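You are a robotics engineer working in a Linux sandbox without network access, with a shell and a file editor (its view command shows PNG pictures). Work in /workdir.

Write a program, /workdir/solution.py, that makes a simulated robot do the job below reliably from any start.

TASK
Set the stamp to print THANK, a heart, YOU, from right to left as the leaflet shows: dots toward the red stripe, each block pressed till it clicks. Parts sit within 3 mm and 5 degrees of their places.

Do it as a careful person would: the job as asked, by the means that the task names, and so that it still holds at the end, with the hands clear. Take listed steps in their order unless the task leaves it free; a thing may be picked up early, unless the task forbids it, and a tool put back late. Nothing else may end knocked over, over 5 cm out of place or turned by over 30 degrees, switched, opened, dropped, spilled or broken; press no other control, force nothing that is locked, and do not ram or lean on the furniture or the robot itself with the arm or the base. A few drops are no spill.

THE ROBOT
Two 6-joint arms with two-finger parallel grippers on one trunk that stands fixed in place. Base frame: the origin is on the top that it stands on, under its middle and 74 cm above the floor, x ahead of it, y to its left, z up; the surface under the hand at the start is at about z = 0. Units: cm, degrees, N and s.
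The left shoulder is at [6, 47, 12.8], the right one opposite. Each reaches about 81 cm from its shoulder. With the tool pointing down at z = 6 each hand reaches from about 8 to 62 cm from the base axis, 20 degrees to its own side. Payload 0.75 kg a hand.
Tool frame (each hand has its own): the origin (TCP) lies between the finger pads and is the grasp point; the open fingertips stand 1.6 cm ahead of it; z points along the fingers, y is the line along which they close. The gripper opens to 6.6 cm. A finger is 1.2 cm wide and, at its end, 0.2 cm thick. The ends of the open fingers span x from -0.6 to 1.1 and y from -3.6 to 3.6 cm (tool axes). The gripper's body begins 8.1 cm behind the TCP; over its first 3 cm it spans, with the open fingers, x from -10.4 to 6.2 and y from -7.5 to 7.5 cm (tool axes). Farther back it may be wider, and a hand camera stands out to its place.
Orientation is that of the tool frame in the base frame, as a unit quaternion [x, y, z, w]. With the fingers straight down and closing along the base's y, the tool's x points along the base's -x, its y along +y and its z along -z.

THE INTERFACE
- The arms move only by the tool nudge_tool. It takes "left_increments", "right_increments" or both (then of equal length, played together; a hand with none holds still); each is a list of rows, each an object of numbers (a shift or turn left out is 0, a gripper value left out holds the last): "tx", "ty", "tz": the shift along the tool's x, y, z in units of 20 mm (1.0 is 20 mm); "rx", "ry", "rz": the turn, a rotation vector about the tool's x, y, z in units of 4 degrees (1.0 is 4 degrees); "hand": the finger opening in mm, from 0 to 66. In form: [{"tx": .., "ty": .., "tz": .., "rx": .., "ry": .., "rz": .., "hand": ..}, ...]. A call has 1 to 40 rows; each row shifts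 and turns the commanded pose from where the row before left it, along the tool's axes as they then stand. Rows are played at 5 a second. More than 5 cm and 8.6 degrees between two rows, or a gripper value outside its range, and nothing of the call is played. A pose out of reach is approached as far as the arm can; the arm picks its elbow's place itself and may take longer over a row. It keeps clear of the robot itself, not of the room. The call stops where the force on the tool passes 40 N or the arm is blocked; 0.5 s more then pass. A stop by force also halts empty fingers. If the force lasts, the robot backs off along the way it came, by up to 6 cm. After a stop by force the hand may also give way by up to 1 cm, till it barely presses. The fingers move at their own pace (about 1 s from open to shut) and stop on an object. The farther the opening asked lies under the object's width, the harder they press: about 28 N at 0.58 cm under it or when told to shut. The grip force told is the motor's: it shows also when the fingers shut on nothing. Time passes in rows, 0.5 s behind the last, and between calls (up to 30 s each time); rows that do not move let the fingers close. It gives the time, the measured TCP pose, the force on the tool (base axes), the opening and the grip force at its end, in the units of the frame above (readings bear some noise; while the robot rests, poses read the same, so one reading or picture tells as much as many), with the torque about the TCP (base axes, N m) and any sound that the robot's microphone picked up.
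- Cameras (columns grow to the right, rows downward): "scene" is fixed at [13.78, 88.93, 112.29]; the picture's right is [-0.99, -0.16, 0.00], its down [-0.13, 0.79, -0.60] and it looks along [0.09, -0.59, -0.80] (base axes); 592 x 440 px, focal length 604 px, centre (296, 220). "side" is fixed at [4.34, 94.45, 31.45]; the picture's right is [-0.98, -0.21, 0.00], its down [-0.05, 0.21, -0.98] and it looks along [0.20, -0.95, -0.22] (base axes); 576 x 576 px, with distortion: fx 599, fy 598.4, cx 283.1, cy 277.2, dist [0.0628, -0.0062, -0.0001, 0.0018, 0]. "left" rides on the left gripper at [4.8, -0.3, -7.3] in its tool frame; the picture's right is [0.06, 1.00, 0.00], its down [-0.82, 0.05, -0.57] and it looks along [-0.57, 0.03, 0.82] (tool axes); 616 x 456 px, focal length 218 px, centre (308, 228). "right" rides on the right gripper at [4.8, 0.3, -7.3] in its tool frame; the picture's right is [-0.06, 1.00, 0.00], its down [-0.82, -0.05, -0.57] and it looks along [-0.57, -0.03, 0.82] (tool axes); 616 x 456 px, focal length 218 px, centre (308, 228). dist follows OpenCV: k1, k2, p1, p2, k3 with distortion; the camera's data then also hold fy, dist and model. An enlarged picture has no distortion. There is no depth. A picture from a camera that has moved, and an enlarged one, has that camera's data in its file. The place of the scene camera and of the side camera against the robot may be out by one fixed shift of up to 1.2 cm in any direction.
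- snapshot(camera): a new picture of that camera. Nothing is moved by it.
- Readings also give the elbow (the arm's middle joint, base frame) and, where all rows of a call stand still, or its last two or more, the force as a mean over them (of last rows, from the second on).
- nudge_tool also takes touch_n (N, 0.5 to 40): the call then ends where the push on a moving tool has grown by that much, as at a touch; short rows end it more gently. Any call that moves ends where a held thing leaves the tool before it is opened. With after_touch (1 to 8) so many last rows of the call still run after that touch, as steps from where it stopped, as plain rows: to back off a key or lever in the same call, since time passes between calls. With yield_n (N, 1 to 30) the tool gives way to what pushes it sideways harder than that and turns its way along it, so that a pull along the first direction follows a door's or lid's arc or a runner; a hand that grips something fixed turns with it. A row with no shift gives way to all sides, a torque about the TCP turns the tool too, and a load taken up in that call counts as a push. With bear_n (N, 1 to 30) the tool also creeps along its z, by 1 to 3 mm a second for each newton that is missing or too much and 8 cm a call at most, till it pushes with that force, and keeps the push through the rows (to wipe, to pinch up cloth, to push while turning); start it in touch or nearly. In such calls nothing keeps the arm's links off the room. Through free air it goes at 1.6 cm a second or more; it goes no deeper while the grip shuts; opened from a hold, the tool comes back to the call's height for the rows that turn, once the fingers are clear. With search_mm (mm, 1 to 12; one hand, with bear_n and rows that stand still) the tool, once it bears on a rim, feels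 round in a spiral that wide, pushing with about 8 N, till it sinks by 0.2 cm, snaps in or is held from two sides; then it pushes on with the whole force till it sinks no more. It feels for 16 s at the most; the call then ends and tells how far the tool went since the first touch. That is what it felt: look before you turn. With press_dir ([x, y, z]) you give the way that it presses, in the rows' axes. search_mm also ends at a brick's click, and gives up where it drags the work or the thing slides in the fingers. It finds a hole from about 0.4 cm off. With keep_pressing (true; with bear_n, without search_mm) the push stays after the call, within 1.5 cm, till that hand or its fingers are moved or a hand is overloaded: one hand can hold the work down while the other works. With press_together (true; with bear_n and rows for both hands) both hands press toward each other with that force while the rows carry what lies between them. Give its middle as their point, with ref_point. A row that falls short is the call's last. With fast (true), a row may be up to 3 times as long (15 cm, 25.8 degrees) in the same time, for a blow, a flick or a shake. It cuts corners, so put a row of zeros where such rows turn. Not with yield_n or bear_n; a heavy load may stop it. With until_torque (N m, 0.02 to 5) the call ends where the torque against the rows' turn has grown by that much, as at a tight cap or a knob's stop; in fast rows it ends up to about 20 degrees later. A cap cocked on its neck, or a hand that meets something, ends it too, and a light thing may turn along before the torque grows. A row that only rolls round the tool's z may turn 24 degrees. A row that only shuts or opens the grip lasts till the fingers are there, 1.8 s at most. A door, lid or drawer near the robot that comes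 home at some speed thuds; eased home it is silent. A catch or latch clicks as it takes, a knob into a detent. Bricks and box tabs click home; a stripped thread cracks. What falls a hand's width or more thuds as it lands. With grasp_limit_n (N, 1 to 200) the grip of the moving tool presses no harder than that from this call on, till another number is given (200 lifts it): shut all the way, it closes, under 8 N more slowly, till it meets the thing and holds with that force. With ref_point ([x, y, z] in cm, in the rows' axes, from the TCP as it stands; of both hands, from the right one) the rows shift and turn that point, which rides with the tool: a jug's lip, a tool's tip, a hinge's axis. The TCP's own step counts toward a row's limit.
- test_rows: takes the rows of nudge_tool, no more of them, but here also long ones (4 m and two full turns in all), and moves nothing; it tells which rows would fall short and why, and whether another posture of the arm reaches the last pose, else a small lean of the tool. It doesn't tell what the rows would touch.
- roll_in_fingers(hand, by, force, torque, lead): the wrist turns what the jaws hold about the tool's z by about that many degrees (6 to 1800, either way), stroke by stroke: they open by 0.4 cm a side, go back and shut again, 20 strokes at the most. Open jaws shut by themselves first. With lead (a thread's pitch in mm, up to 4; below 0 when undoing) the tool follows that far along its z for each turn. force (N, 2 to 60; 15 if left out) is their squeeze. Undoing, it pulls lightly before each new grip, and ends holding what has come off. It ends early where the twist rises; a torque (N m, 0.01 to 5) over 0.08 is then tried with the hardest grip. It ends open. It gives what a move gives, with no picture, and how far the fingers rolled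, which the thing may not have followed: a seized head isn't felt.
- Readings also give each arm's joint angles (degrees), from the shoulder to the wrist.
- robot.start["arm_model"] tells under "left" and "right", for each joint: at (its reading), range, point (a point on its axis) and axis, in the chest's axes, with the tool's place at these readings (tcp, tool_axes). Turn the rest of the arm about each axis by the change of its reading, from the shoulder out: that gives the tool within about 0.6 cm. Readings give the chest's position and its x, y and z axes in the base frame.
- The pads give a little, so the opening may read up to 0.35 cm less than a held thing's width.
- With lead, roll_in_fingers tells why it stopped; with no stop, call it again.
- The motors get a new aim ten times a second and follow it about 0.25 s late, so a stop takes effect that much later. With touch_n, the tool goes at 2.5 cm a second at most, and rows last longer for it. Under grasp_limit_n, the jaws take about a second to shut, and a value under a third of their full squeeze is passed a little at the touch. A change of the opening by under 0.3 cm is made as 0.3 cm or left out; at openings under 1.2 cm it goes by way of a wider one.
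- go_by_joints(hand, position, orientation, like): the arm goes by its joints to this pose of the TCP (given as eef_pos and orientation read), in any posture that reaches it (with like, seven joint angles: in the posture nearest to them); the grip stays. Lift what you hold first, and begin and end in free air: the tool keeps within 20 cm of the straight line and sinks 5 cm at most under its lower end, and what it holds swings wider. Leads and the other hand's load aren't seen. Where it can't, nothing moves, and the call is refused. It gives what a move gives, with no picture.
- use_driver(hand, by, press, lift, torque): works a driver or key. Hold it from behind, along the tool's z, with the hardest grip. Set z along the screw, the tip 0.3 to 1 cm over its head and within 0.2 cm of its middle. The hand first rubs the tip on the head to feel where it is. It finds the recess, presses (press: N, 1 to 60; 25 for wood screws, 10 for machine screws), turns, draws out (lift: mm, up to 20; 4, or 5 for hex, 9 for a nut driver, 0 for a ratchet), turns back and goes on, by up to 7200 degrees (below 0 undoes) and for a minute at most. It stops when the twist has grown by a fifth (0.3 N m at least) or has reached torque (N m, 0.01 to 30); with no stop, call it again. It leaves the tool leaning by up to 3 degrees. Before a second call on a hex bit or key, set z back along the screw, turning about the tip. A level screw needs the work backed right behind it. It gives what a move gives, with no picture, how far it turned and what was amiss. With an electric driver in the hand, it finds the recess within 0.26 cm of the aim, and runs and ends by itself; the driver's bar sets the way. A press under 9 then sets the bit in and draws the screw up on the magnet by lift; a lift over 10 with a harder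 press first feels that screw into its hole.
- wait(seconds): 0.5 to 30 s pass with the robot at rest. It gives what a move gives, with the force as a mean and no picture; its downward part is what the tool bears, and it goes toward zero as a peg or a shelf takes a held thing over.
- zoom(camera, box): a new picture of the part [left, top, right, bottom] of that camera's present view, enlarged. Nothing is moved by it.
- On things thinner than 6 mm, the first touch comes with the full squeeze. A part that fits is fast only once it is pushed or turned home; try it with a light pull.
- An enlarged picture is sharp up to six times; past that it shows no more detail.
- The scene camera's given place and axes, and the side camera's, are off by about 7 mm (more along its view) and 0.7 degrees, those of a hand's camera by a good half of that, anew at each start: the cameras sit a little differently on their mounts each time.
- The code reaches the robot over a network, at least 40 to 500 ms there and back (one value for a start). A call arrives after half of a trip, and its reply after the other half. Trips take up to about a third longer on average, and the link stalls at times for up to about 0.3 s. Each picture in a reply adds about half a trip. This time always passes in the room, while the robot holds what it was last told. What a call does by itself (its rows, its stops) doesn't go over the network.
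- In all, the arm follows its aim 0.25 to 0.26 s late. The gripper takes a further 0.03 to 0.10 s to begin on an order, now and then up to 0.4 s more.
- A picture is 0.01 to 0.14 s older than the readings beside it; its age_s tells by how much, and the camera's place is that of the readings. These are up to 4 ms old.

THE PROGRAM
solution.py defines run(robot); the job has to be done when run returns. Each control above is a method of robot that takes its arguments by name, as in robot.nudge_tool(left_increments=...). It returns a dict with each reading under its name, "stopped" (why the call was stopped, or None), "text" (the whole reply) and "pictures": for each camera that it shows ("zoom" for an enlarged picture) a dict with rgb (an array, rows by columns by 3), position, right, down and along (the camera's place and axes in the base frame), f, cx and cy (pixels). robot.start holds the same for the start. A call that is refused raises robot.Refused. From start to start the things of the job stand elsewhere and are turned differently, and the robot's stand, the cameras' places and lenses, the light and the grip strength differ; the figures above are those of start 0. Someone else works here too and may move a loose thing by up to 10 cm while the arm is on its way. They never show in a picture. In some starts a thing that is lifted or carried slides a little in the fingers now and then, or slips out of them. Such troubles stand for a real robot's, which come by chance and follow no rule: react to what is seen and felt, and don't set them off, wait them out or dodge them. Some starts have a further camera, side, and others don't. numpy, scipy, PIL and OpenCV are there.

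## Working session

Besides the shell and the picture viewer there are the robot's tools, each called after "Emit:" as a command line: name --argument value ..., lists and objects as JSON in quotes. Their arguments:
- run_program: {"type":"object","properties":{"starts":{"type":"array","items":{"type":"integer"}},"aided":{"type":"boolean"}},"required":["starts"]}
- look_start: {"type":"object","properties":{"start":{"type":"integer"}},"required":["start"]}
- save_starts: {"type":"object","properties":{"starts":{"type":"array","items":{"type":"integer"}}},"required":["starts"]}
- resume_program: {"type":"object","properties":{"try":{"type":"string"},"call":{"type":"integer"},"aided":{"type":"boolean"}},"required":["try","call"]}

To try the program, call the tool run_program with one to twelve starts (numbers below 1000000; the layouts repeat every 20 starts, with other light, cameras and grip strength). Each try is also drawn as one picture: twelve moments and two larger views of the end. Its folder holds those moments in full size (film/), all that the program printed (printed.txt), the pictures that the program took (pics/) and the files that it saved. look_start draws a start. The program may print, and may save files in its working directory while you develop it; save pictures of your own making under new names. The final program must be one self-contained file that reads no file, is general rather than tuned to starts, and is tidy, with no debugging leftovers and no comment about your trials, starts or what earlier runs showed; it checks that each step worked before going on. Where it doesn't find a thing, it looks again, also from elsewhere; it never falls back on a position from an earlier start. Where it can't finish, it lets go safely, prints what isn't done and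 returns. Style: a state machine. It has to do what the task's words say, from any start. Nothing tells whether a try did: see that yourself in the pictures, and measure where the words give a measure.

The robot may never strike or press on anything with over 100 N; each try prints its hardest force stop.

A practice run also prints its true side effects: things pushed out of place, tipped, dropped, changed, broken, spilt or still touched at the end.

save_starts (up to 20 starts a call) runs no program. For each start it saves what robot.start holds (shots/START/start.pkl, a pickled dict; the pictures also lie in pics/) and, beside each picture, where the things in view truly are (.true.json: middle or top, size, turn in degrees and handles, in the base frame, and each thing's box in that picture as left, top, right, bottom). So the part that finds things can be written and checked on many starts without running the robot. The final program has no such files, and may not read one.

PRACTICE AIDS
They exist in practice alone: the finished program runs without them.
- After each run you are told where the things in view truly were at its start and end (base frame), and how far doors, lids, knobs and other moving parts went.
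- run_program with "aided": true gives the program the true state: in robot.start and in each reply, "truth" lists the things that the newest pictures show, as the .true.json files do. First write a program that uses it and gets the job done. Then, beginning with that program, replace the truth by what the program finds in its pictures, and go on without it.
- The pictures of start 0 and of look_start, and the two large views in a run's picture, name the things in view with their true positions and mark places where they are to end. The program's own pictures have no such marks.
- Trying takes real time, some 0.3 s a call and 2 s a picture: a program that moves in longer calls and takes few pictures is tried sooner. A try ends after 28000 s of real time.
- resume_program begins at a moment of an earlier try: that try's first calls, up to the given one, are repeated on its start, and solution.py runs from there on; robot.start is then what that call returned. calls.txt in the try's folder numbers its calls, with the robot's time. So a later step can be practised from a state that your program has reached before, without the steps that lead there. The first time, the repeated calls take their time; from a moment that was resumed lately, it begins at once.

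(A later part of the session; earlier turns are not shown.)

```bash
cd /workdir && cat src/30_arm.py
```

```text
# ---------------------------------------------------------------- the arms' geometry

SHOULDERS = {"left": np.array([6.0, 47.0, 12.8]), "right": np.array([6.0, -47.0, 12.8])}
UPPER_ARM, FOREARM, HAND, ELBOW_BEND = 30.59, 30.0, 19.97, 11.23 * DEG
# The joints: waist, shoulder, elbow, forearm roll, wrist pitch, tool roll.
LOWEST = np.array([-150, -95, 16, -110, 18, -168]) * DEG
HIGHEST = np.array([150, 62, 168, 110, 120, 168]) * DEG
STICTION = np.array([0.2, 0.55, 0.35, 0.1, 0.12, 0.3]) * DEG  # how far each trails its aim
WIDE_OPEN = 6.6


def elbow_and_wrist(side, joints):
    out = heading(joints[0])
    upper, fore = joints[1] + ELBOW_BEND, joints[1] + joints[2]
    elbow = SHOULDERS[side] + UPPER_ARM * (np.sin(upper) * out + np.cos(upper) * Z)
    return elbow, elbow + FOREARM * (np.sin(fore) * out + np.cos(fore) * Z)


def forearm_axes(waist, slope):
    return turn(waist * Z) @ turn(-slope * Y)


def tool_pose(side, joints):
    axes = forearm_axes(joints[0], np.pi / 2 - joints[1] - joints[2])
    z, y, x = (axes @ turn(joints[3] * X) @ turn(joints[4] * Y) @ turn(joints[5] * X)).T
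    return pose(np.column_stack([-x, y, z]), elbow_and_wrist(side, joints)[1] + HAND * z)


def joints_for(side, tool):
    """The elbow-up posture for a tool pose; beyond the reach, the stretched arm."""
    wrist = tool[:3, 3] - HAND * tool[:3, 2] - SHOULDERS[side]
    waist, rise = np.arctan2(wrist[1], wrist[0]), np.arctan2(wrist[2], norm(wrist[:2]))
    span = np.clip(norm(wrist), 1, UPPER_ARM + FOREARM - 1e-6)
    upper = rise + np.arccos((UPPER_ARM ** 2 + span ** 2 - FOREARM ** 2) / (2 * UPPER_ARM * span))
    fore = rise - np.arccos((FOREARM ** 2 + span ** 2 - UPPER_ARM ** 2) / (2 * FOREARM * span))
    _, y, z = tool[:3, :3].T @ forearm_axes(waist, fore)
    twist, pitch = np.arctan2(z[1], -z[2]), np.arccos(np.clip(z[0], -1, 1))
    y = y @ turn(twist * X) @ turn(pitch * Y)
    shoulder = np.pi / 2 - upper - ELBOW_BEND
    return np.array([waist, shoulder, np.pi / 2 - shoulder - fore, twist, pitch, np.arctan2(y[2], y[1])])


def joint_room(joints):
    """How far the tightest joint is from the end of its useful range."""
    return min((joints - LOWEST).min(), (HIGHEST - joints).min())


def pointing_down(at, yaw, lean=(0, 0, 0)):
    """A tool pose with the camera's side toward yaw, leaned by the rotation vector."""
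    return pose(turn(lean) @ np.column_stack([heading(yaw), heading(yaw - np.pi / 2), -Z]), at)


GRIPPER_BALLS = np.array(
    [(x, y, z, 1.5) for x, y, z in product((-1.2, 1.2), np.linspace(-6, 6, 7), (-7.5, -10))]
    + [(x, y, z, 1.7) for (x, z), y in product(((-8.8, -11.1), (-6.5, -11.5), (-4, -11.5)), (-0.9, 0.9))]
    + [(5.3, 0, -7.9, 1.1), (3.5, 0, -8.3, 0.7), (0, 0, -14, 3.3), (0, 0, -17, 3.3), (0, 0, -20, 3.3)])


def hand_balls(width):
    """Balls (x, y, z, radius) in the tool's axes that stand for the hand at this opening."""
    balls = []
    for side, back in product((-1, 1), (0, 0.7, 1.4, 2.2, 3.2, 4.4, 5.8, 7)):
        xs = np.linspace(min(-0.6, -0.3 - 0.38 * min(back, 6)), 0.9 + 0.25 * back + 0.3 * (back > 4), 3 + 2 * (back > 2))
        ys = (width / 2 + 0.05 * back, width / 2 + 0.2 + 0.43 * back)
        balls += [(x, side * y, 1.6 - back, 0) for x, y in product(xs, ys)]
    return np.vstack([balls, GRIPPER_BALLS])


def block_balls(frame):
    corners = carry(frame, np.array(list(product((-1, 0, 1), repeat=3))) * BLOCK)
    return np.column_stack([corners, np.zeros(len(corners))])


def drum_distance(points, middle, radius, height):
    beyond = np.column_stack([norm(points[:, :2] - middle[:2]) - radius, points[:, 2] - height])
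    return norm(np.maximum(beyond, 0)) + np.minimum(beyond.max(1), 0)


class Obstacles:
    """The table, the robot's fixed parts, the given boxes, and what lies beyond the board."""

    def __init__(self, boxes=(), board=None):
        self.boxes = list(boxes)
        self.board = board

    def floor(self, points):
        if self.board is None:
            return points[:, 2] - BOARD_TOP
        return np.minimum(points[:, 2], box_distance(points, *self.board))

    def things(self, points):
        distances = [box_distance(points, *box) for box in self.boxes]
        distances += [drum_distance(points, np.zeros(2), 5.1, 5), rod_distance(points, 6 * Z, 8 * Z, 4.4),
                      rod_distance(points, 9 * Z, (-22, 0, 55), 2.6)]
        for shoulder in SHOULDERS.values():
            distances += [drum_distance(points, shoulder, 11, 1.2), drum_distance(points, shoulder, 6.6, 9),
                          drum_distance(points, shoulder, 5.5, 17), drum_distance(points, shoulder - 12 * X, 7, 5)]
        if self.board is not None:
            local = carry(inverse(self.board[0]), points)
            distances.append(0.94 * (self.board[1][1] + 1.5 + 0.36 * local[:, 2] - local[:, 1]))  # the leaflet
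        return np.min(distances, axis=0)

    def side_room(self, side, points):
        """How far the points are from where a wall may stand beside the table."""
        outward = np.sign(SHOULDERS[side][1])
        limit = abs(SHOULDERS[side][1]) + 11
        if self.board is not None:
            limit = max(limit, outward * self.board[0][1, 3] + self.board[1][0] + 28)
        return limit - outward * points[..., 1]

    def room(self, side, tool, balls, joints=None):
        """How clear the hand is of the floor, and how clear hand and arm are of all else."""
        elbow, wrist = elbow_and_wrist(side, joints_for(side, tool) if joints is None else joints)
        points, radii = carry(tool, balls[:, :3]), balls[:, 3]
        own_arm = np.minimum(rod_distance(points, SHOULDERS[side], elbow, 3.5),
                             np.where(radii < 3, rod_distance(points, elbow, wrist, 2.8), np.inf))
        things = self.things(np.vstack([points, np.linspace(elbow, wrist, 7)]))
        hand = np.minimum(np.minimum(things[:-7], own_arm), self.side_room(side, points)) - radii
        arm = min(things[-7:].min() - 3.5, self.side_room(side, elbow) - 5.5)
        return (self.floor(points) - radii).min(), min(hand.min(), arm)


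def sweep(side, start, goal, pace, spin=7 * DEG):
    """Tool poses from start to goal: round the shoulder, with the wrist's joints turning evenly."""
    ends = [joints_for(side, tool) for tool in (start, goal)]
    a, b = (tool[:3, 3] - SHOULDERS[side] for tool in (start, goal))
    bearing = np.arctan2(a[1], a[0])
    swing = wrap(np.arctan2(b[1], b[0]) - bearing)
    length = max(norm(b - a), abs(swing) * max(norm(a[:2]), norm(b[:2])))
    change = ends[1] - ends[0]
    angle = abs(change[0] - change[5]) + abs(change[3]) + abs(change[1] + change[2] + change[4])
    count = int(max(length / pace, angle / spin)) + 1
    poses = []
    for share in np.arange(1, count + 1) / count:
        radius = norm(a[:2]) + share * (norm(b[:2]) - norm(a[:2]))
        at = SHOULDERS[side] + radius * heading(bearing + share * swing) + (a[2] + share * (b[2] - a[2])) * Z
        poses.append(pose(tool_pose(side, ends[0] + share * change)[:3, :3], at))
    return poses[:-1] + [goal]


def straight(start, goal, pace, spin=6 * DEG):
    """Tool poses on the straight line from start to goal."""
    twist, step = turn_of(goal @ inverse(start)), goal[:3, 3] - start[:3, 3]
    count = int(max(norm(step) / pace, norm(twist) / spin) - 1e-6) + 1
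    return [pose(turn(share * twist) @ start[:3, :3], start[:3, 3] + share * step)
            for share in np.arange(1, count + 1) / count]


# ---------------------------------------------------------------- driving an arm

class Setback(Exception):
    """A step went wrong; the job recovers and tries anew."""


class Arm:
    """One arm. Poses given to it and told by it are true ones: its calibration is applied here."""

    def __init__(self, robot, side):
        self.robot, self.side = robot, side
        self.offsets = np.zeros(6)
        self.lag = np.zeros(6)  # aim minus reading, the stiction aside
        self.ways = np.zeros(6)  # the way in which each joint moved last
        self.held = None  # the pose of a held block in the tool's axes
        self.take_readings(robot.start)
        self.aim = self.reading
        picture = robot.snapshot(camera=side)["pictures"][side]
        self.nominal_mount = self.mount = inverse(self.reading) @ camera_pose(picture)
        self.lens = View(picture, self.mount)
        self.mount_doubt = 1.0

    def take_readings(self, reply):
        axes = Rotation.from_quat(reply[self.side + "_orientation"]).as_matrix()
        self.reading = pose(axes, reply[self.side + "_eef_pos"])
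        self.width = reply[self.side + "_gripper_width"]
        self.force = np.array(reply[self.side + "_contact_force"])

    @property
    def motors(self):
        return joints_for(self.side, self.reading)

    @property
    def joints(self):
        return self.motors + self.offsets

    @property
    def tool(self):
        return tool_pose(self.side, self.joints)

    def balls(self, width=None):
        hand = hand_balls(self.width if width is None else width)
        return hand if self.held is None else np.vstack([hand, block_balls(self.held)])

    def reaches(self, tool, margin=0.0):
        return joint_room(joints_for(self.side, tool) - self.offsets) > margin

    def rows_to(self, aims):
        """The rows that lead the aim through these poses, and the pose after each row."""
        rows, poses = [], [self.aim]
        for aim in aims:
            for target in straight(poses[-1], aim, 4.5, 8.2 * DEG):
                step = inverse(poses[-1]) @ target
                values = np.r_[step[:3, 3] / 2, turn_of(step) / (4 * DEG)]
                rows.append(dict(zip(("tx", "ty", "tz", "rx", "ry", "rz"), values.tolist())))
                poses.append(target)
        return rows, poses[1:]

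    def play(self, aims, width=None, **options):
        """Leads the aim through these poses, as the readings count them. Returns the last reply."""
        rows, poses = self.rows_to(aims)
        if width is not None:
            rows[0]["hand"] = 10 * width
        for first in range(0, len(rows), 40):
            reply = self.robot.nudge_tool(**{self.side + "_increments": rows[first:first + 40]}, **options)
            self.take_readings(reply)
            if reply["stopped"]:
                self.aim, self.ways = tool_pose(self.side, self.motors + self.lag), np.zeros(6)
                break
            self.aim = poses[first:first + 40][-1]
        return reply

    def aims_for(self, tools):
        """Aims that lead each joint by its lag and stiction, and the ways in which the joints end."""
        aims, last, ways = [], self.motors, self.ways
        for tool in tools:
            motors = joints_for(self.side, tool) - self.offsets
            moved = np.abs(motors - last) > 0.03 * DEG
            ways, last = np.where(moved, np.sign(motors - last), ways), np.where(moved, motors, last)
            aims.append(tool_pose(self.side, motors + self.lag + ways * STICTION))
        return aims, ways

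    def follow(self, tools, width=None, **options):
        """Moves through these tool poses and learns how far the joints lag behind their aim."""
        aims, self.ways = self.aims_for(tools)
        reply = self.play(aims + aims[-1:], width, **options)
        if reply["stopped"]:
            raise Setback(f"the {self.side} arm was stopped: {reply['stopped']}")
        self.lag = joints_for(self.side, self.aim) - self.motors - self.ways * STICTION
        return reply

    def settle(self, goal, within, tries=4):
        """Corrects the pose till the readings tell that it is reached."""
        for _ in range(tries):
            distance, angle = gap(self.tool, goal)
            if distance + 2 * angle < within:
                break
            self.follow([goal])

    def route(self, goal, obstacles, width=None):
        """Tool poses that lead to the goal clear of the obstacles, or None."""
        start, balls = self.tool, self.balls(max(self.width, width or 0))
        ends = [min(obstacles.room(self.side, tool, balls)) for tool in (start, goal)]
        for lift, upright in product((0, 3, 6, 10, 15), (False, True)):
            stops = [shift(z=lift) @ start, shift(z=lift) @ goal]
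            if upright:
                middle = (joints_for(self.side, stops[0]) + joints_for(self.side, stops[1])) / 2
                radius = np.clip(norm((stops[0] + stops[1])[:2, 3] / 2 - SHOULDERS[self.side][:2]), 28, 42)
                at = SHOULDERS[self.side] * (1, 1, 0) + radius * heading(middle[0]) + max(start[2, 3], goal[2, 3]) * Z
                stops.insert(1, pointing_down(at + lift * Z, middle[0] - middle[5] + np.pi))
            tools = straight(start, stops[0], 2.0) if lift else []
            for a, b in zip(stops, stops[1:]):
                tools += sweep(self.side, a, b, 2.5)
            tools += straight(stops[-1], goal, 1.5) if lift else []
            if self.passes(tools, obstacles, balls, (start, goal), ends):
                return tools
        return None

    def passes(self, tools, obstacles, balls, ends, end_rooms):
        last = self.joints
        slack = min(0, joint_room(self.motors)) - 3 * DEG
        for tool in tools:
            joints = joints_for(self.side, tool)
            if joint_room(joints - self.offsets) < slack or np.abs(joints - last).max() > 30 * DEG:
                return False
            needed = min(2.2, *(room - 0.15 + 0.15 * gap(tool, end)[0] for end, room in zip(ends, end_rooms)))
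            if min(obstacles.room(self.side, tool, balls, joints)) < needed:
                return False
            last = joints
        return True

    def travel(self, goal, obstacles, width=None):
        """Goes to the goal if there is a clear way that the robot accepts; tells whether it did."""
        tools = self.route(goal, obstacles, width)
        if tools is None:
            return False
        before = ([self.tool] + tools)[-2]
        tools[-1:] = straight(before, goal, 1.0, 3 * DEG)
        rows = self.rows_to(self.aims_for(tools)[0])[0]
        if len(rows) > 40:
            rows = self.rows_to(self.aims_for(tools)[0][:-1:3] + self.aims_for(tools)[0][-1:])[0][:40]
        if "fall short" in self.robot.test_rows(**{self.side + "_increments": rows})["text"]:
            return False
        self.follow(tools, width)
        return True

    def grip(self, width, **options):
        return self.play([self.aim], width, **options)

    def look(self, at=None, span=None):
        """A picture of the hand's camera; with a point, enlarged to about this span (cm) round it."""
        if at is None:
            picture = self.robot.snapshot(camera=self.side)["pictures"][self.side]
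        else:
            self.lens.pose = self.tool @ self.mount
            depth = max((at - self.lens.eye) @ self.lens.pose[:3, 2], 1)
            half = self.lens.size / 2 * np.clip(span * self.lens.f / depth / self.lens.size[1], 1 / 6, 1)
            middle = np.clip(self.lens.project(at) + 0.5, half, self.lens.size - half)
            box = np.r_[middle - half, middle + half].tolist()
            picture = self.robot.zoom(camera=self.side, box=box)["pictures"]["zoom"]
        self.reading = camera_pose(picture) @ inverse(self.nominal_mount)
        view = View(picture, self.tool @ self.mount)
        if self.mount_doubt:
            cover_fingers(view, self.tool, self.width, self.mount_doubt)
        return view

    def calibrate_mount(self):
        """Finds where the camera sits on the hand from the open fingers; tells whether it did."""
        self.mount, self.mount_doubt = self.nominal_mount, 0.0
        for span, reaches in ((None, (30, 20, 12, 6, 3)), (8, (8, 5, 3, 2))):
            view = self.look(span and carry(self.tool, (-0.45, 0, 0.7)), span)
            fit = fit_edges(view, self.tool, finger_outline(self.width), reaches, 0.08, trust=(0.3 * DEG, 1.0))
            self.mount = inverse(fit.pose) @ view.pose
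        found = fit.share > 0.7 and gap(self.mount, self.nominal_mount)[0] < 2
        self.mount, self.mount_doubt = (self.mount, 0.06) if found else (self.nominal_mount, 1.0)
        return found


def calibration_poses(arm, holder, obstacles):
    """Tool poses that show the holder to an arm's camera with its joints in many postures."""
    toward = holder[:3, 3] - SHOULDERS[arm.side]
    bearing = np.arctan2(toward[1], toward[0])
    for distance, yaw, lean_way, lean, short in ((18, 40, 0, 0, -2), (24, 90, 0, 0, 4), (20, 130, 90, 30, 0), (17, 180, 0, 20, 3),
                                                 (30, 180, 0, 20, 0), (20, 230, -90, 30, 0), (17, 270, 0, 0, 3), (24, 320, 0, 0, -2)):
        tool = pointing_down(0, bearing + yaw * DEG, turn((bearing + lean_way * DEG) * Z) @ (-lean * DEG * Y))
        for shorter in (0, 3, 6):
            eye = holder[:3, 3] - (short + shorter) * heading(bearing) - distance * tool[:3, :3] @ (-0.27, 0, 0.96)
            tool[:3, 3] = eye - tool[:3, :3] @ arm.mount[:3, 3]
            if arm.reaches(tool) and min(obstacles.room(arm.side, tool, arm.balls())) > 3:
                yield tool
                break


Sighting = namedtuple("Sighting", "arm motors in_camera root")


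def sighting(arm, view, fit):
    """A fit of the holder, kept in the camera's axes with the square root of its weight."""
    axes = np.kron(np.eye(2), view.pose[:3, :3])
    spread = np.linalg.inv(axes.T @ fit.weight @ axes + 1e-3 * np.eye(6))
    spread += np.diag(np.repeat([0.25 * DEG, 0.06], 3) ** 2)
    return Sighting(arm, arm.motors, inverse(view.pose) @ fit.pose, np.linalg.cholesky(np.linalg.inv(spread)).T)


def calibrate_joints(arms, sightings, holder):
    """Sets the joint offsets with which all sightings agree on a level holder, and returns that."""
    expected = np.array([1.5, 1.5, 1.5, 4, 2, 3]) * DEG

    def placed(values):
        return pose(turn(values[2] * Z), (values[0], values[1], HOLDER_TOP))

    def errors(values):
        offsets = dict(zip(arms, values[3:].reshape(-1, 6)))
        rows = [own / expected for own in offsets.values()]
        for arm, motors, seen, root in sightings:
            predicted = inverse(tool_pose(arm.side, motors + offsets[arm]) @ arm.mount) @ placed(values)
            rows.append(root @ np.r_[turn_of(predicted @ inverse(seen)), predicted[:3, 3] - seen[:3, 3]])
        return np.concatenate(rows)

    first = np.r_[holder[:2, 3], np.arctan2(holder[1, 0], holder[0, 0]), np.ravel([arm.offsets for arm in arms])]
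    values = least_squares(errors, first, loss="soft_l1", f_scale=2, x_scale="jac").x
    for arm, offsets in zip(arms, values[3:].reshape(-1, 6)):
        arm.offsets = offsets
    return placed(values)
```

```bash
cd /workdir && cat src/40_plan.py src/50_job.py src/dev.py
```

```text
# ---------------------------------------------------------------- planning how to move a block

GRIP_X = 0.2  # where a block's middle is held, across the fingers
APPROACH, LIFT = 4.0, 3.5
UPRIGHT, LYING = (np.eye(3),), (turn(np.pi / 2 * Y), turn(-np.pi / 2 * Y))

# held is the block's pose in the tool's axes, span its size between the fingers.
Grasp = namedtuple("Grasp", "arm held span opening cost")


def block_box(frame):
    return frame, BLOCK + RELIEF * Z


def stands(frame):
    return frame[2, 2] > 0.85


def ease(arm, tool):
    """A cost that grows where the arm is stretched, folded or near a joint's end; infinite beyond."""
    joints = joints_for(arm.side, tool) - arm.offsets
    room = joint_room(joints) / DEG
    return np.inf if room < 1 else 2 * np.exp(-room / 12) + 0.3 * abs(joints[3])


def clearance_cost(arm, tools, balls, obstacles):
    """A cost for having the hand at all these poses; infinite where it can't be."""
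    cost = max(ease(arm, tool) for tool in tools)
    if cost == np.inf:
        return cost
    floor, things = np.min([obstacles.room(arm.side, tool, balls) for tool in tools], axis=0)
    return np.inf if floor < -0.1 or things < 0.25 else cost + 2 * np.exp(-things / 0.7) + np.exp(-(floor + 0.1) / 0.3)


def grasps(arm, frame, obstacles, leans, closings=(1, 0, 2), depth=1.4):
    """The ways to take a block: closing along one of its axes, with the tool leaned about that."""
    found = []
    for closing, side, lean in product(closings, (1, -1), leans):
        axis = side * frame[:3, closing]
        if abs(axis[2]) > 0.45:
            continue
        ahead = turn(lean * DEG * axis) @ unit(axis * axis[2] - Z)
        middle, span = frame[:3, 3] + (closing == 2) * RELIEF / 2 * frame[:3, 2], 2 * BLOCK[closing] + (closing == 2) * RELIEF
        tool = pose(np.column_stack([np.cross(axis, ahead), axis, ahead]), middle) @ shift(-GRIP_X, 0, -depth)
        tools = (tool, tool @ shift(z=-APPROACH), shift(z=LIFT) @ tool)
        cost, opening = min((clearance_cost(arm, tools, hand_balls(span + spare), obstacles) + 1 / spare, span + spare)
                            for spare in (2.0, 1.2, 0.7))
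        if cost < np.inf:
            found.append(Grasp(arm, inverse(tool) @ frame, span, opening, cost + (closing == 2)))
    return found


def free_spots(board, obstacles):
    """Points on the board with room round them, and how much."""
    frame, half = board
    spots = carry(frame, [(x, y, half[2]) for x, y in product(np.arange(2.5 - half[0], half[0] - 2.4, 2.0),
                                                              np.arange(2.5 - half[1], half[1] - 2.4, 2.0))])
    room = obstacles.things(spots + 1.5 * Z)
    return spots[room > 2.6], room[room > 2.6]


def resting_places(grasp, stances, spots, obstacles):
    """Poses in which the hand can put the block down, spot by spot, as (cost, pose)."""
    balls, to_tool = hand_balls(grasp.span + 1.4), inverse(grasp.held)
    turned = [pose(turn(yaw * Z) @ stance, half_height(stance) * Z) for stance in stances
              for yaw in np.arange(0, 360, 15) * DEG if (stance @ to_tool[:3, 2])[2] < -np.cos(56 * DEG)]
    for spot in spots if turned else ():
        options = []
        for frame in sorted((shift(*spot) @ frame for frame in turned), key=lambda frame: ease(grasp.arm, frame @ to_tool))[:8]:
            tool = frame @ to_tool
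            options.append((clearance_cost(grasp.arm, (tool, tool @ shift(z=-APPROACH), shift(z=LIFT) @ tool), balls, obstacles), frame))
        yield from sorted((option for option in options if option[0] < np.inf), key=lambda option: option[0])[:4]


def viewpoints(arm, target, directions, obstacles):
    """Tool poses from which the camera sees a point clearly, each from one of the given directions."""
    balls = hand_balls(WIDE_OPEN)
    for direction in directions:
        azimuth, slope = np.arctan2(direction[1], direction[0]), np.arccos(direction[2])
        ray = target + np.linspace(0.5, 14, 16)[:, None] * direction
        if obstacles.things(ray).min() < 0.3 or obstacles.floor(ray).min() < 0.3:
            continue
        for distance, lean in product((19, 25, 32, 40), (0, 15 * DEG, -15 * DEG)):
            tool = pointing_down(0, azimuth) @ pose(turn(-lean * Y))
            tool[:3, 3] = target + distance * direction - tool[:3, :3] @ arm.mount[:3, 3]
            if 5 * DEG < slope - lean < 60 * DEG and arm.reaches(tool, 3 * DEG) and min(obstacles.room(arm.side, tool, balls)) > 3:
                yield direction, tool
                break


def looking_from(azimuth, elevation):
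    return np.cos(elevation * DEG) * heading(azimuth) + np.sin(elevation * DEG) * Z


# ---------------------------------------------------------------- the job

class Block:
    """What is known of a loose block."""

    def __init__(self, frame):
        self.pose = frame
        self.letter = None
        self.end_known = False  # whether the pose's z is known to point out of the letter
        self.examined = False

    @property
    def at(self):
        return self.pose[:3, 3]


class Job:
    """The state machine: each state is a method that does one step and returns the next state."""

    def __init__(self, robot):
        self.robot = robot
        self.arms = [Arm(robot, side) for side in SHOULDERS]
        self.arm = None  # the arm at work; the other is parked
        self.holder = self.board = None
        self.blocks = []
        self.home = 0  # how many blocks are in their pockets
        self.block = self.grasp = self.goal = None
        self.surveys = self.setbacks = 0
        self.chance = np.random.default_rng(0)

    # ------------------------------------------------------------ what is where

    def seat(self, index):
        """The pose of a block that is home in this pocket."""
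        return pocket_pose(self.holder, index) @ shift(z=BLOCK[2] - POCKET_DEPTH)

    def set_boxes(self):
        return [block_box(self.seat(index)) for index in range(self.home)]

    def obstacles(self, without=None):
        if self.board is None:
            return Obstacles([(shift(30, 0, 2), np.array([40, 60, 2.0]))])
        loose = [block_box(block.pose) for block in self.blocks if block is not without]
        return Obstacles([holder_box(self.holder)] + self.set_boxes() + loose, self.board)

    def floor(self, points):
        """The height of what a block at these points would rest on."""
        def over(frame, half):
            return (np.abs(carry(inverse(frame), points)[..., :2]) < half[:2]).all(-1)
        return np.where(over(self.holder, HOLDER), HOLDER_TOP, BOARD_TOP * over(*self.board))

    def screens(self, without=None):
        """The boxes that may hide a block's edges."""
        return self.obstacles(without).boxes + [(shift(z=-0.3) @ self.board[0], self.board[1])]

    def nearest_arm(self, point):
        return min(self.arms, key=lambda arm: norm(SHOULDERS[arm.side] - point))

    def note_blocks(self, view, near=None, least=0.0):
        """Adds the blocks that a wide picture shows and that weren't known. Tells whether there were any."""
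        fixed, count = Obstacles(self.set_boxes(), self.board), len(self.blocks)
        frame, half = self.board

        def region(points):
            wanted = box_distance(points, frame, half) < 22 if near is None else norm(points - near) < 9
            return wanted & (fixed.things(points + Z) > 0.3) & (points[:, 0] > -8)

        for score, found in spot_blocks(view, region, self.floor):
            if score > least and all(norm(found[:3, 3] - block.at) > 1.8 for block in self.blocks) \
                    and fixed.things(found[None, :3, 3])[0] > 0.6:
                self.blocks.append(Block(found))
                dbg('new block', score, found[:3, 3])
        return len(self.blocks) > count

    def note_holder(self, view):
        """Fits the holder where it was or, failing that, anywhere in the picture."""
        fit = fit_holder(view, self.holder, self.set_boxes())
        return fit if fit.share > 0.75 and fit.count > 150 else find_holder(view, self.set_boxes())

    # ------------------------------------------------------------ moving about

    def park(self, arm):
        resting = pointing_down(SHOULDERS[arm.side] * (1, 0.9, 0) + (26, 0, 24), np.pi)
        if not arm.travel(resting, self.obstacles(), WIDE_OPEN):
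            raise Setback(f"the {arm.side} arm has no way back to its rest")

    def use(self, arm):
        if self.arm not in (None, arm):
            self.park(self.arm)
        self.arm = arm

    def go(self, tool, width=None):
        return self.arm.travel(tool, self.obstacles(self.block if self.arm.held is not None else None), width)

    # ------------------------------------------------------------ states: getting to know the scene

    def prepare(self):
        """Parks the arms and finds how each camera sits on its hand."""
        for arm in self.arms:
            self.park(arm)
            for yaw in (0, 40, -40):
                if arm.travel(arm.tool @ pose(turn(yaw * DEG * Z)), self.obstacles()) and arm.calibrate_mount():
                    break
        return self.seek_holder

    def seek_holder(self):
        picture = self.robot.snapshot(camera="scene")["pictures"]["scene"]
        fit = find_holder(View(picture, camera_pose(picture)), self.set_boxes() if self.home else ())
        for arm, (x, y), yaw in product(self.arms, ((20, 0.3), (32, 0.4)), (np.pi, 0.5, -0.5)):
            if fit is None:
                self.use(arm)
                if self.go(pointing_down((x, y * SHOULDERS[arm.side][1], 24), yaw), WIDE_OPEN):
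                    fit = find_holder(arm.look())
        if fit is None:
            raise Setback("the holder isn't in sight")
        self.holder = level(fit.pose, HOLDER_TOP)
        return self.survey if self.board else self.calibrate

    def calibrate(self):
        """Looks at the holder from many sides, and finds from that how far the joints' readings are out."""
        sightings = []
        for arm in self.arms:
            self.use(arm)
            for tool in calibration_poses(arm, self.holder, self.obstacles()):
                if not self.go(tool, WIDE_OPEN):
                    continue
                view, own = arm.look(), sum(seen.arm is arm for seen in sightings)
                fit = (find_holder(view) if own < 2 else None) or self.note_holder(view)
                if fit is None:
                    continue
                if own >= 3 and (gap(fit.pose, self.holder)[0] > 2 or gap(fit.pose, self.holder)[1] > 6 * DEG):
                    self.holder = level(fit.pose, HOLDER_TOP)
                    return self.calibrate
                sightings.append(sighting(arm, view, fit))
                self.holder = calibrate_joints(self.arms, sightings, self.holder)
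            if sum(seen.arm is arm for seen in sightings) < 4:
                raise Setback(f"the {arm.side} camera saw the holder too seldom")
        dbg('calibrated', [arm.offsets / DEG for arm in self.arms], self.holder[:3, 3], turn_of(self.holder) / DEG)
        return self.survey

    def survey(self):
        """Looks over the whole table from above, from new places each time."""
        views = []
        for arm in sorted(self.arms, key=lambda arm: arm is not self.arm):
            self.use(arm)
            outward = np.sign(SHOULDERS[arm.side][1])
            for x, y, yaw in ((22, 14, 180), (36, 18, 180), (36, 38, 180), (27, 27, 110), (14, 18, 180), (20, 20, 20)):
                for stray in (2 * min(self.surveys, 2), 4, 6):
                    offset = self.chance.uniform(-stray, stray, 3)
                    tool = pointing_down((x + offset[0], outward * y + offset[1], 23), (outward * yaw + 8 * offset[2]) * DEG)
                    tool = tool @ pose(turn(12 * DEG * Y))
                    if arm.reaches(tool) and min(self.obstacles().room(arm.side, tool, arm.balls())) > 2 and self.go(tool, WIDE_OPEN):
                        views.append(arm.look())
                        break
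        self.surveys += 1
        for view in views:
            fit = self.note_holder(view)
            if fit is not None:
                self.holder = level(fit.pose, HOLDER_TOP)
        self.board = self.board or find_board(views, self.holder)
        if self.board is None:
            raise Setback("the board isn't in sight")
        for least in (0.7, 0.55, 0.42 if self.surveys < 3 else 0.0):
            for view in views:
                self.note_blocks(view, least=least)
        return self.choose

    def choose(self):
        """Picks what to do next: read a block, move the one that is due, or search on."""
        if self.home == len(MESSAGE):
            return self.finish
        new = [block for block in self.blocks if not block.examined]
        if new:
            self.block = min(new, key=lambda block: norm(block.at - self.arm.tool[:3, 3]) + 100 * (self.nearest_arm(block.at) is not self.arm))
            return self.examine
        due = [block for block in self.blocks if block.letter == MESSAGE[self.home]]
        if due:
            self.block = due[0]
            return self.plan
        raise Setback('not found')

    def sides_to_see(self, block, tried):
        """Directions from which the letter may show, the likeliest first, without those tried."""
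        end = block.pose[:3, 2]
        if abs(end[2]) > 0.7:
            toward = SHOULDERS[self.nearest_arm(block.at).side] - block.at
            sides = [looking_from(np.arctan2(toward[1], toward[0]) + azimuth * DEG, 62) for azimuth in (0, 60, -60, 120, -120, 180)]
        else:
            ends = np.arctan2(end[1], end[0]) + np.pi * np.arange(1 if block.end_known else 2)
            sides = [looking_from(way + azimuth * DEG, elevation)
                     for elevation, azimuth, way in product((42, 52, 32, 62), (18, -18, 0, 38, -38), ends)]
        return [side for side in sides if all(side @ other < np.cos(15 * DEG) for other in tried)]

    def look_closely(self, block, tried):
        """An enlarged picture of the block from a side not tried yet, or None."""
        for arm in sorted(self.arms, key=lambda arm: arm is not self.nearest_arm(block.at)):
            for side, tool in viewpoints(arm, block.at + 0.3 * Z, self.sides_to_see(block, tried), self.obstacles(block)):
                self.use(arm)
                if self.go(tool, WIDE_OPEN):
                    tried.append(side)
                    return arm.look(block.at, 9)
        return None

    def update(self, block, view):
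        """Takes the block's pose, and its letter if that shows, from a close picture. Tells whether it is there."""
        frame = locate_block(view, block.at, self.floor, self.screens(block), block.pose)
        if frame is None or any(norm(frame[:3, 3] - other.at) < 1.2 for other in self.blocks if other is not block and other.examined):
            dbg('   view', view.n, 'nothing at', block.at)
            return False
        frame, reading = like(frame, block.pose), read_block(view, frame)
        if gap(frame, block.pose)[1] > 35 * DEG:
            block.letter, block.end_known = None, False
        block.pose = frame
        if reading is not None and (reading.letter or reading.pose[:3, 2] @ frame[:3, 2] < 0):
            block.pose, block.letter = reading.pose, reading.letter
        block.end_known |= reading is not None
        for other in self.blocks:
            if other is not block and other.letter and other.letter == block.letter:
                other.letter, other.examined = None, False
        dbg('   view', view.n, block.letter, block.at, block.pose[:3, 2], 'tilt %.0f' % (tilt_of(block.pose) / DEG), reading and reading.letter)
        return True

    def examine(self):
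        """Looks at a block from several sides till its letter is read; forgets it if it isn't there."""
        block, tried, hits, misses = self.block, [], 0, 0
        while len(tried) < 6 and misses < 2 + hits:
            view = self.look_closely(block, tried)
            if view is None:
                break
            if not self.update(block, view):
                misses += 1
            elif block.letter:
                misses = 0
                break
            else:
                hits += 1
        block.examined = True
        if misses > hits:
            self.blocks.remove(block)
        return self.choose

    # ------------------------------------------------------------ states: moving a block

    def pocket_grasps(self, frame):
        """The ways to take a standing block with which it can go straight into its pocket."""
        seat, obstacles, found = self.seat(self.home), self.obstacles(self.block), []
        for arm in self.arms:
            for grasp in grasps(arm, frame, obstacles, leans=(0,), closings=(1,), depth=FINGERTIP + 0.3):
                tool = seat @ inverse(grasp.held)
                sight = 0.0 if tool[:3, 0] @ seat[:3, 0] < 0 else 1.0  # set blocks would hide the pocket
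                cost = grasp.cost + sight + 2 * max(ease(arm, tool), ease(arm, shift(z=4) @ tool))
                if cost < np.inf and norm((tool[:3, 3] - SHOULDERS[arm.side])[:2]) < 54:
                    found.append(grasp._replace(cost=cost))
        return found

    def leads_on(self, frame):
        """Whether a block put down in this pose could be taken a step further."""
        if stands(frame):
            return min((grasp.cost for grasp in self.pocket_grasps(frame)), default=np.inf) < 4
        return any(grasps(arm, frame, self.obstacles(self.block), (45, -45), closings=(1,)) for arm in self.arms)

    def place_for(self, grasp, stances, onward=True):
        """The best (cost, pose) in which to put the block down, or None."""
        obstacles, pocket = self.obstacles(self.block), self.seat(self.home)[:3, 3]
        spots, room = free_spots(self.board, obstacles)
        reaches = [norm((spots - SHOULDERS[arm.side])[:, :2]) for arm in (grasp.arm, self.nearest_arm(pocket))]
        costs = 3 * np.exp(-room / 2.5) + 0.01 * norm(spots - self.block.at) + self.chance.uniform(0, 0.2, len(spots))
        costs += sum(0.15 * np.maximum(np.abs(reach - 39) - 10, 0) for reach in reaches)
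        places = resting_places(grasp, stances, spots[np.argsort(costs)[:25]], obstacles)
        return min(islice((place for place in places if not onward or self.leads_on(place[1])), 6),
                   key=lambda place: place[0], default=None)

    def plan(self):
        """Finds the next move of the block: into its pocket, else upright, else lying in a better place."""
        frame, obstacles = self.block.pose, self.obstacles(self.block)

        def ranked(options):
            return sorted(options, key=lambda grasp: grasp.cost + self.chance.uniform(0, 0.1 + 0.3 * min(self.setbacks, 4)))

        if stands(frame) and tilt_of(frame) < 8 * DEG and self.block.letter:
            for self.grasp in ranked(self.pocket_grasps(frame)):
                self.goal = None
                return self.pick
        level_leans, turning_leans = (0, 15, -15, 30, -30), (45, -45, 38, -38, 52, -52)
        options = [(UPRIGHT, level_leans)] if stands(frame) else [(UPRIGHT, turning_leans)] * self.block.end_known
        for stances, leans in options + [(LYING, level_leans), (LYING, turning_leans)]:
            ways = ranked([grasp for arm in self.arms for grasp in grasps(arm, frame, obstacles, leans)])
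            places = ((grasp, self.place_for(grasp, stances)) for grasp in ways)
            moves = list(islice(((grasp, place) for grasp, place in places if place), 3))
            if moves:
                self.grasp, (_, self.goal) = min(moves, key=lambda move: move[0].cost + move[1][0])
                return self.pick
        raise Setback(f"no way to take the {MESSAGE[self.home]} block was found")

    def pick(self):
        """Closes in on the block by sight, takes it and lifts it."""
        block, (arm, held, span, opening, _) = self.block, self.grasp
        planned, letter = block.pose, block.letter
        dbg('pick', letter, arm.side, 'lean %.0f' % (np.arccos(-(planned @ inverse(held))[2, 2]) / DEG), span, opening, self.grasp.cost, 'goal', None if self.goal is None else self.goal[:3, 3])
        self.use(arm)
        if not self.go(planned @ inverse(held) @ shift(z=-APPROACH), WIDE_OPEN):
            raise Setback("there is no clear way to the block")
        if not self.update(block, arm.look(block.at, 9)):
            block.examined = False
            return self.choose
        crowded = self.note_blocks(arm.look(), block.at, least=0.55)
        if crowded or block.letter != letter or gap(block.pose, planned)[0] > 1 or gap(block.pose, planned)[1] > 10 * DEG:
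            return self.choose
        tool = self.steady(block.pose) @ inverse(held)
        arm.follow(straight(arm.tool, tool @ shift(z=-2.4), 1.0), opening)
        fit = track_block(arm.look(block.at, 7), block.pose, self.screens(block))
        if fit is None or gap(fit.pose, block.pose)[0] > 0.8:
            arm.follow([tool @ shift(z=-APPROACH)])
            block.examined = False
            return self.choose
        dbg('   near', (fit.pose - block.pose)[:3, 3], gap(fit.pose, block.pose)[1] / DEG, fit.share)
        block.pose = fit.pose
        tool = self.steady(block.pose) @ inverse(held)
        arm.follow(straight(arm.tool, tool, 0.5))
        arm.settle(tool, 0.15)
        dbg('   at', (inverse(tool) @ arm.tool)[:3, 3])
        arm.grip(0)
        dbg('   gripped', arm.width)
        if not span - 0.5 < arm.width < span + 0.25:
            arm.grip(opening)
            arm.follow(straight(arm.tool, tool @ shift(z=-APPROACH), 1.0))
            block.examined = False
            raise Setback("the fingers didn't close on the block")
        arm.held = inverse(arm.tool) @ block.pose
        arm.follow(straight(arm.tool, shift(z=LIFT) @ tool, 0.8))
        self.check_hold()
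        return self.put_down if self.goal is not None else self.insert

    @staticmethod
    def steady(frame):
        """A pose as it was seen, laid flat if it is nearly so."""
        up = np.abs(frame[2, :3]).argmax()
        lean = np.cross(frame[:3, up] * np.sign(frame[2, up]), Z)
        return pose(turn(lean) @ frame[:3, :3], frame[:3, 3]) if norm(lean) < 6 * DEG else frame

    def check_hold(self):
        """Looks how the block sits in the fingers."""
        arm = self.arm
        view = arm.look(carry(arm.tool, arm.held[:3, 3]), 6)
        fit = track_block(view, arm.tool @ arm.held) if arm.width > self.grasp.span - 0.5 else None
        if fit is None:
            raise Setback("the block isn't in the fingers as it should be")
        held = inverse(arm.tool) @ fit.pose
        dbg('   held', view.n, held[:3, 3], 'moved', (held - arm.held)[:3, 3], turn_of(held @ inverse(arm.held)) / DEG, fit.share, fit.count)
        arm.held = held

    def put_down(self):
        """Carries the block to its goal on the board and lets go of it."""
        arm, block = self.arm, self.block
        if not self.go(shift(z=LIFT) @ self.goal @ inverse(arm.held)):
            raise Setback("there is no clear way to put the block down")
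        self.check_hold()
        tool = self.goal @ inverse(arm.held)
        arm.follow(straight(arm.tool, shift(z=0.6) @ tool, 0.8))
        arm.follow(straight(arm.tool, tool, 0.2))
        arm.settle(tool, 0.15, tries=2)
        dbg('   down', (arm.tool - tool)[:3, 3])
        block.pose, arm.held = self.goal, None
        arm.grip(self.grasp.span + 1.4)
        arm.follow(straight(arm.tool, arm.tool @ shift(z=-APPROACH), 0.7))
        arm.grip(WIDE_OPEN)
        block.examined = self.update(block, arm.look(block.at, 9))
        return self.choose

    def insert(self):
        return None

    def finish(self):
        return None


def run(robot):
    job = Job(robot)
    state = job.prepare
    while state is not None:
        state = state()


# ================================================================ DEV ONLY
import pickle as _pickle, time as _time, traceback as _tb, builtins as _bi, inspect as _inspect, base64 as _b64
np.set_printoptions(precision=2, suppress=True, linewidth=200)
_LOG = dict(calls=[], views=[], states=[])
_txt = open('dev.txt', 'w', buffering=1)
def dbg(*a):
    _bi.print(f"[{len(_LOG['calls'])} {_LOG.get('clock', 0):.0f}s]", *[round(float(x), 2) if isinstance(x, (float, np.floating)) else x for x in a], file=_txt)
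def print(*a):
    dbg('PRINT', *a); _LOG.setdefault('printed', []).append(' '.join(map(str, a)))
class _Rec:
    def __init__(s, r): s._r = r; s.start = r.start; s.Refused = r.Refused; _LOG['truth'] = {}; s._truth(r.start)
    def _truth(s, r):
        for t in r.get('truth') or []: _LOG['truth'][t['name']] = t
    def __getattr__(s, n):
        def f(**k):
            try: r = getattr(s._r, n)(**k)
            except s.Refused as e:
                dbg('REFUSED', n, e); raise
            s._truth(r); _LOG['clock'] = r.get('clock', _LOG.get('clock', 0))
            _LOG['calls'].append((n, k, {a: b for a, b in r.items() if a not in ('pictures', 'truth')}))
            if n not in ('snapshot', 'zoom'):
                extra = [l for l in r['text'].split('\n') if not l.startswith(('left_', 'right_', 'chest', 'clock', 'right joints', 'left joints', 'truth'))]
                if (r['stopped'] or extra) and not (n == 'test_rows' and 'short' not in r['text']): dbg('  <', n, r['stopped'], str(extra)[:400])
            return r
        return f
def truth(name):
    for k, t in _LOG['truth'].items():
        if k.startswith(name) or k.startswith('letter ' + name.lower() + ' '): return t
_look = Arm.look
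def _look2(self, *a, **k):
    v = _look(self, *a, **k); v.n = len(_LOG['views'])
    _LOG['views'].append(dict(n=v.n, call=len(_LOG['calls']), side=self.side, png=cv2.imencode('.jpg', v.rgb.astype(np.uint8), [1, 98, cv2.IMWRITE_JPEG_SAMPLING_FACTOR, cv2.IMWRITE_JPEG_SAMPLING_FACTOR_444])[1], pose=v.pose.copy(), f=v.f, centre=v.centre, tool=self.tool, width=self.width,
        doubt=self.mount_doubt, held=self.held, motors=self.motors, mount=self.mount, by=_inspect.stack()[1].function, truth=dict(_LOG['truth']), tag=_LOG.get('tag'), state=len(_LOG['states']) - 1))
    return v
Arm.look = _look2
def _freeze(job):
    ix = lambda x, L: next((i for i, y in enumerate(L) if y is x), None)
    d = {k: v for k, v in job.__dict__.items() if k not in ('robot', 'arms', 'arm', 'blocks', 'block', 'grasp')}
    return _pickle.dumps(dict(d=d, arms=[{k: v for k, v in a.__dict__.items() if k not in ('robot', 'lens')} for a in job.arms], lens=[(a.lens.f, a.lens.centre, a.lens.size) for a in job.arms], arm=ix(job.arm, job.arms),
        blocks=[b.__dict__ for b in job.blocks], block=ix(job.block, job.blocks), grasp=job.grasp and (ix(job.grasp.arm, job.arms),) + tuple(job.grasp[1:])))
def _thaw(blob, robot):
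    s = _pickle.loads(blob); job = Job.__new__(Job); job.__dict__.update(s['d']); job.robot = robot; job.arms = []; job.blocks = []
    for d, (f, c, size) in zip(s['arms'], s['lens']):
        a = Arm.__new__(Arm); a.__dict__.update(d); a.robot = robot; job.arms.append(a)
        a.lens = View(dict(rgb=np.zeros((size[1], size[0], 3)), f=f, cx=c[0] + .5, cy=c[1] + .5), a.mount)
    for d in s['blocks']:
        b = Block(None); b.__dict__.update(d); job.blocks.append(b)
    job.arm = None if s['arm'] is None else job.arms[s['arm']]; job.block = None if s['block'] is None else job.blocks[s['block']]
    job.grasp = s['grasp'] and Grasp(job.arms[s['grasp'][0]], *s['grasp'][1:])
    return job
def _wrap_state(name):
    f = getattr(Job, name)
    def g(self, *a, **k):
        if _inspect.stack()[1].function in ('run', 'work'):
            _LOG['states'].append((len(_LOG['calls']), name, _freeze(self)))
            if name != 'choose': dbg('==', len(_LOG['states']) - 1, name)
        try: return f(self, *a, **k)
        except Setback as e:
            dbg('SETBACK', name, e); raise
    g.__name__ = name; setattr(Job, name, g)
for _n in ('prepare seek_holder calibrate survey choose examine plan pick put_down insert press inspect recover finish set_aside line_up enter').split():
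    if hasattr(Job, _n): _wrap_state(_n)
_run = run
def run(robot):
    t = _time.time(); c = _time.process_time()
    try:
        if 'RESUME' in globals():
            def work():
                job = _thaw(_b64.b64decode(RESUME[1]), _Rec(robot)); state = getattr(job, RESUME[0])
                if hasattr(job, 'work'): return job.work(state)
                while state is not None: state = state()
            work()
        else: _run(_Rec(robot))
    except Exception:
        dbg(_tb.format_exc()); _bi.print('CRASH', _tb.format_exc()[-300:])
    _pickle.dump(_LOG, open('log.pkl', 'wb'))
    _bi.print(f"real {_time.time() - t:.0f} cpu {_time.process_time() - c:.0f} views {len(_LOG['views'])}", ' | '.join(_LOG.get('printed', []))[-500:])
```

```bash
cd /workdir && cat x3.py build.py devlib.py show.py
```

```text
def measure(self, tag=''):
    arm=self.arm; at=self.seat(self.home)[:3,3]
    v=arm.look(); f=self.note_holder_held(v)
    self.holder=f.pose
    z=arm.look(at+.6*Z,6); b=fit_block(z,arm.tool@arm.held,slack=.1); held=inverse(arm.tool)@b.pose
    h=fit_holder(z,self.holder,[block_box(b.pose)]+self.set_boxes(),(8,5,3))
    rel=inverse(pocket_pose(self.holder,self.home))@b.pose@shift(z=-BLOCK[2]); rel2=inverse(pocket_pose(h.pose,self.home))@b.pose@shift(z=-BLOCK[2])
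    dbg(tag,'view',z.n,'holder',f.pose[:3,3],turn_of(f.pose)/DEG,'held',held[:3,3],b.share,'| rel mm',10*rel[:3,3],turn_of(rel)/DEG,'| zoom',10*rel2[:3,3])
    arm.held=held
    return rel
def note_holder_held(self,v):
    return fit_holder(v,self.holder,[block_box(self.arm.tool@self.arm.held)]+self.set_boxes())
Job.note_holder_held=note_holder_held
def relnow(self):
    rel=inverse(pocket_pose(self.holder,self.home))@self.arm.tool@self.arm.held@shift(z=-BLOCK[2]); return np.r_[10*rel[:3,3],turn_of(rel)/DEG]
def hover(self,off,bias,n,tol=0):
    arm=self.arm
    goal=pocket_pose(self.holder,self.home)@shift(off[0],off[1],BLOCK[2]+.2)@inverse(arm.held)
    q=joints_for(arm.side,goal)-arm.offsets; dq=q-(joints_for(arm.side,shift(z=1.2)@goal)-arm.offsets)
    dq=np.where(dq<-1e-4,-1,1)*np.maximum(np.abs(dq),np.array([.7,1.6,1.1,.8,.8,1.5])*DEG); dq[[0,3,5]]=np.abs(dq[[0,3,5]])*(1,1,1)
    if bias is None: bias=arm.lag+np.sign(dq)*STICTION
    for i in range(n):
        arm.play([tool_pose(arm.side,q+bias-k*dq) for k in (1,1,.66,.33,0,0)])
        e=q-arm.motors; r=relnow(self); dbg('   hover',r,'q err',e/DEG)
        if np.abs(r[:2]-10*np.array(off)).max()<tol and abs(r[2]-2)<1: break
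        bias=bias+e*(1 if i<1 else .7)
    return bias
def insert(self):
    arm=self.arm; self.blocks=[b for b in self.blocks if b.letter]
    goal=lambda h: shift(z=POCKET_DEPTH+h)@self.seat(self.home)@inverse(arm.held)
    assert self.go(goal(3)); measure(self,'high')
    arm.follow(straight(arm.tool,goal(1.2),.5)); measure(self,'low')
    bias=hover(self,(0,0),None,7); measure(self,'hover')
    for off in ((.1,0),(-.1,0),(0,.1),(0,-.1),(.05,.05),(-.05,-.05),(0,0)):
        bias=hover(self,off,bias,5,.25)
        for i in range(3):
            arm.play([shift(z=-.25)@arm.aim]); dbg(off,'down',relnow(self),arm.force)
        measure(self,'in')
        arm.play([shift(z=1.5)@arm.aim]); measure(self,'out')
    bias=hover(self,(0,0),bias,5,.25)
    for i in range(14):
        r=arm.play([shift(z=-.25)@arm.aim]); dbg('down',relnow(self),arm.force,arm.width)
        if i in (5,9,13): measure(self,'in')
Job.insert=insert
"""python3 build.py [final] [x.py ...] [run:state]"""
import sys,glob,re,pickle,base64
src=''.join(open(f).read() for f in sorted(glob.glob('/workdir/src/[0-9]*.py')))
args=sys.argv[1:]
if 'final' in args:
    src=''.join(l for l in src.splitlines(True) if not l.lstrip().startswith('dbg('))
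else:
    for a in args:
        if a.endswith('.py'): src+='\n'+open(a).read()
        else:
            run,k=a.split(':'); call,name,blob=pickle.load(open(f'/workdir/runs/{run}/log.pkl','rb'))['states'][int(k)]
            src+=f'\nRESUME=({name!r},{base64.b64encode(blob)!r})\n'; print('resume',run,'call',call,name)
    src+=open('/workdir/src/dev.py').read()
compile(src,'solution.py','exec'); open('/workdir/solution.py','w').write(src); print(len(src.splitlines()),'lines')
import pickle, glob, numpy as np, cv2, sys
sys.path.insert(0,'/workdir')
from mont import mont
for _f in sorted(glob.glob('/workdir/src/[0-9]*.py')): exec(compile(open(_f).read(),_f,'exec'))
np.set_printoptions(precision=2,suppress=True,linewidth=200)
def dbg(*a): pass
def load(run): return pickle.load(open(f'/workdir/runs/{run}/log.pkl','rb'))
def mkview(e,cover=True):
    v=View(dict(rgb=cv2.imdecode(e['png'],1),f=e['f'],cx=e['centre'][0]+.5,cy=e['centre'][1]+.5),e['pose'])
    if cover and e['doubt']: cover_fingers(v,e['tool'],e['width'],e['doubt'])
    return v
def img(v,gamma=1.0,mask=False):
    im=(255*(v.rgb[:,:,::-1]/255)**gamma).astype(np.uint8).copy()
    if mask: cv2.drawContours(im,cv2.findContours(v.free,cv2.RETR_LIST,cv2.CHAIN_APPROX_SIMPLE)[0],-1,(255,0,255),1)
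    return im
def draw(im,v,T,edges,col=(0,255,0)):
    for e in edges:
        p=np.clip(v.project(carry(T,[e.a,e.b])),-3e3,3e3)*16
        cv2.line(im,tuple(p[0].astype(int).tolist()),tuple(p[1].astype(int).tolist()),col,1,cv2.LINE_AA,4)
    return im
def load005(s):
    """run 005 with the poses put right"""
    L=load(f'005_start{s}'); H,S=pickle.load(open('/workdir/cal005.pkl','rb'))[s]; M=shift(.35,0,.1)
    off={}
    for side in SHOULDERS:
        def err(p):
            rows=[p/(5*DEG)]
            for sd,m,seen,cov,mount,n in S:
                if sd!=side: continue
                pr=inverse(tool_pose(side,m+p)@M@mount)@H
                rows.append(np.linalg.cholesky(np.linalg.inv(cov+np.diag(np.repeat([.15*DEG,.05],3)**2))).T@np.r_[turn_of(pr@inverse(seen)),pr[:3,3]-seen[:3,3]])
            return np.concatenate(rows)
        off[side]=least_squares(err,np.zeros(6),loss='soft_l1').x
    for e in L['views']:
        e['tool']=tool_pose(e['side'],e['motors']+off[e['side']]); e['pose']=e['tool']@M@e['mount']
    L['holder']=H; L['board']=(H@shift(0,8.5,-2.6),np.array([36,16.5,.4]))
    return L
def drawblock(im,v,T,col=(0,255,0)): return draw(im,v,T,block_outline(carry(inverse(T),v.eye),2),col)
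def floor_of(board): return lambda p: BOARD_TOP*(np.abs(carry(inverse(board[0]),p)[...,:2])<board[1][:2]).all(-1)
def crop(im,v,c,h=140):
    p=np.clip(v.project(c).astype(int),h,v.size-h); return im[p[1]-h:p[1]+h,p[0]-h:p[0]+h]
"""show.py run cols scale n n n..."""
from devlib import *
L=load(sys.argv[1]); ns=[int(a) for a in sys.argv[4:]] or range(len(L['views']))
mont([img(mkview(L['views'][n]),.8,mask=True) for n in ns],'v/a.jpg',int(sys.argv[2]),float(sys.argv[3]),[f"{L['views'][n]['n']} {L['views'][n]['by']}" for n in ns])
```

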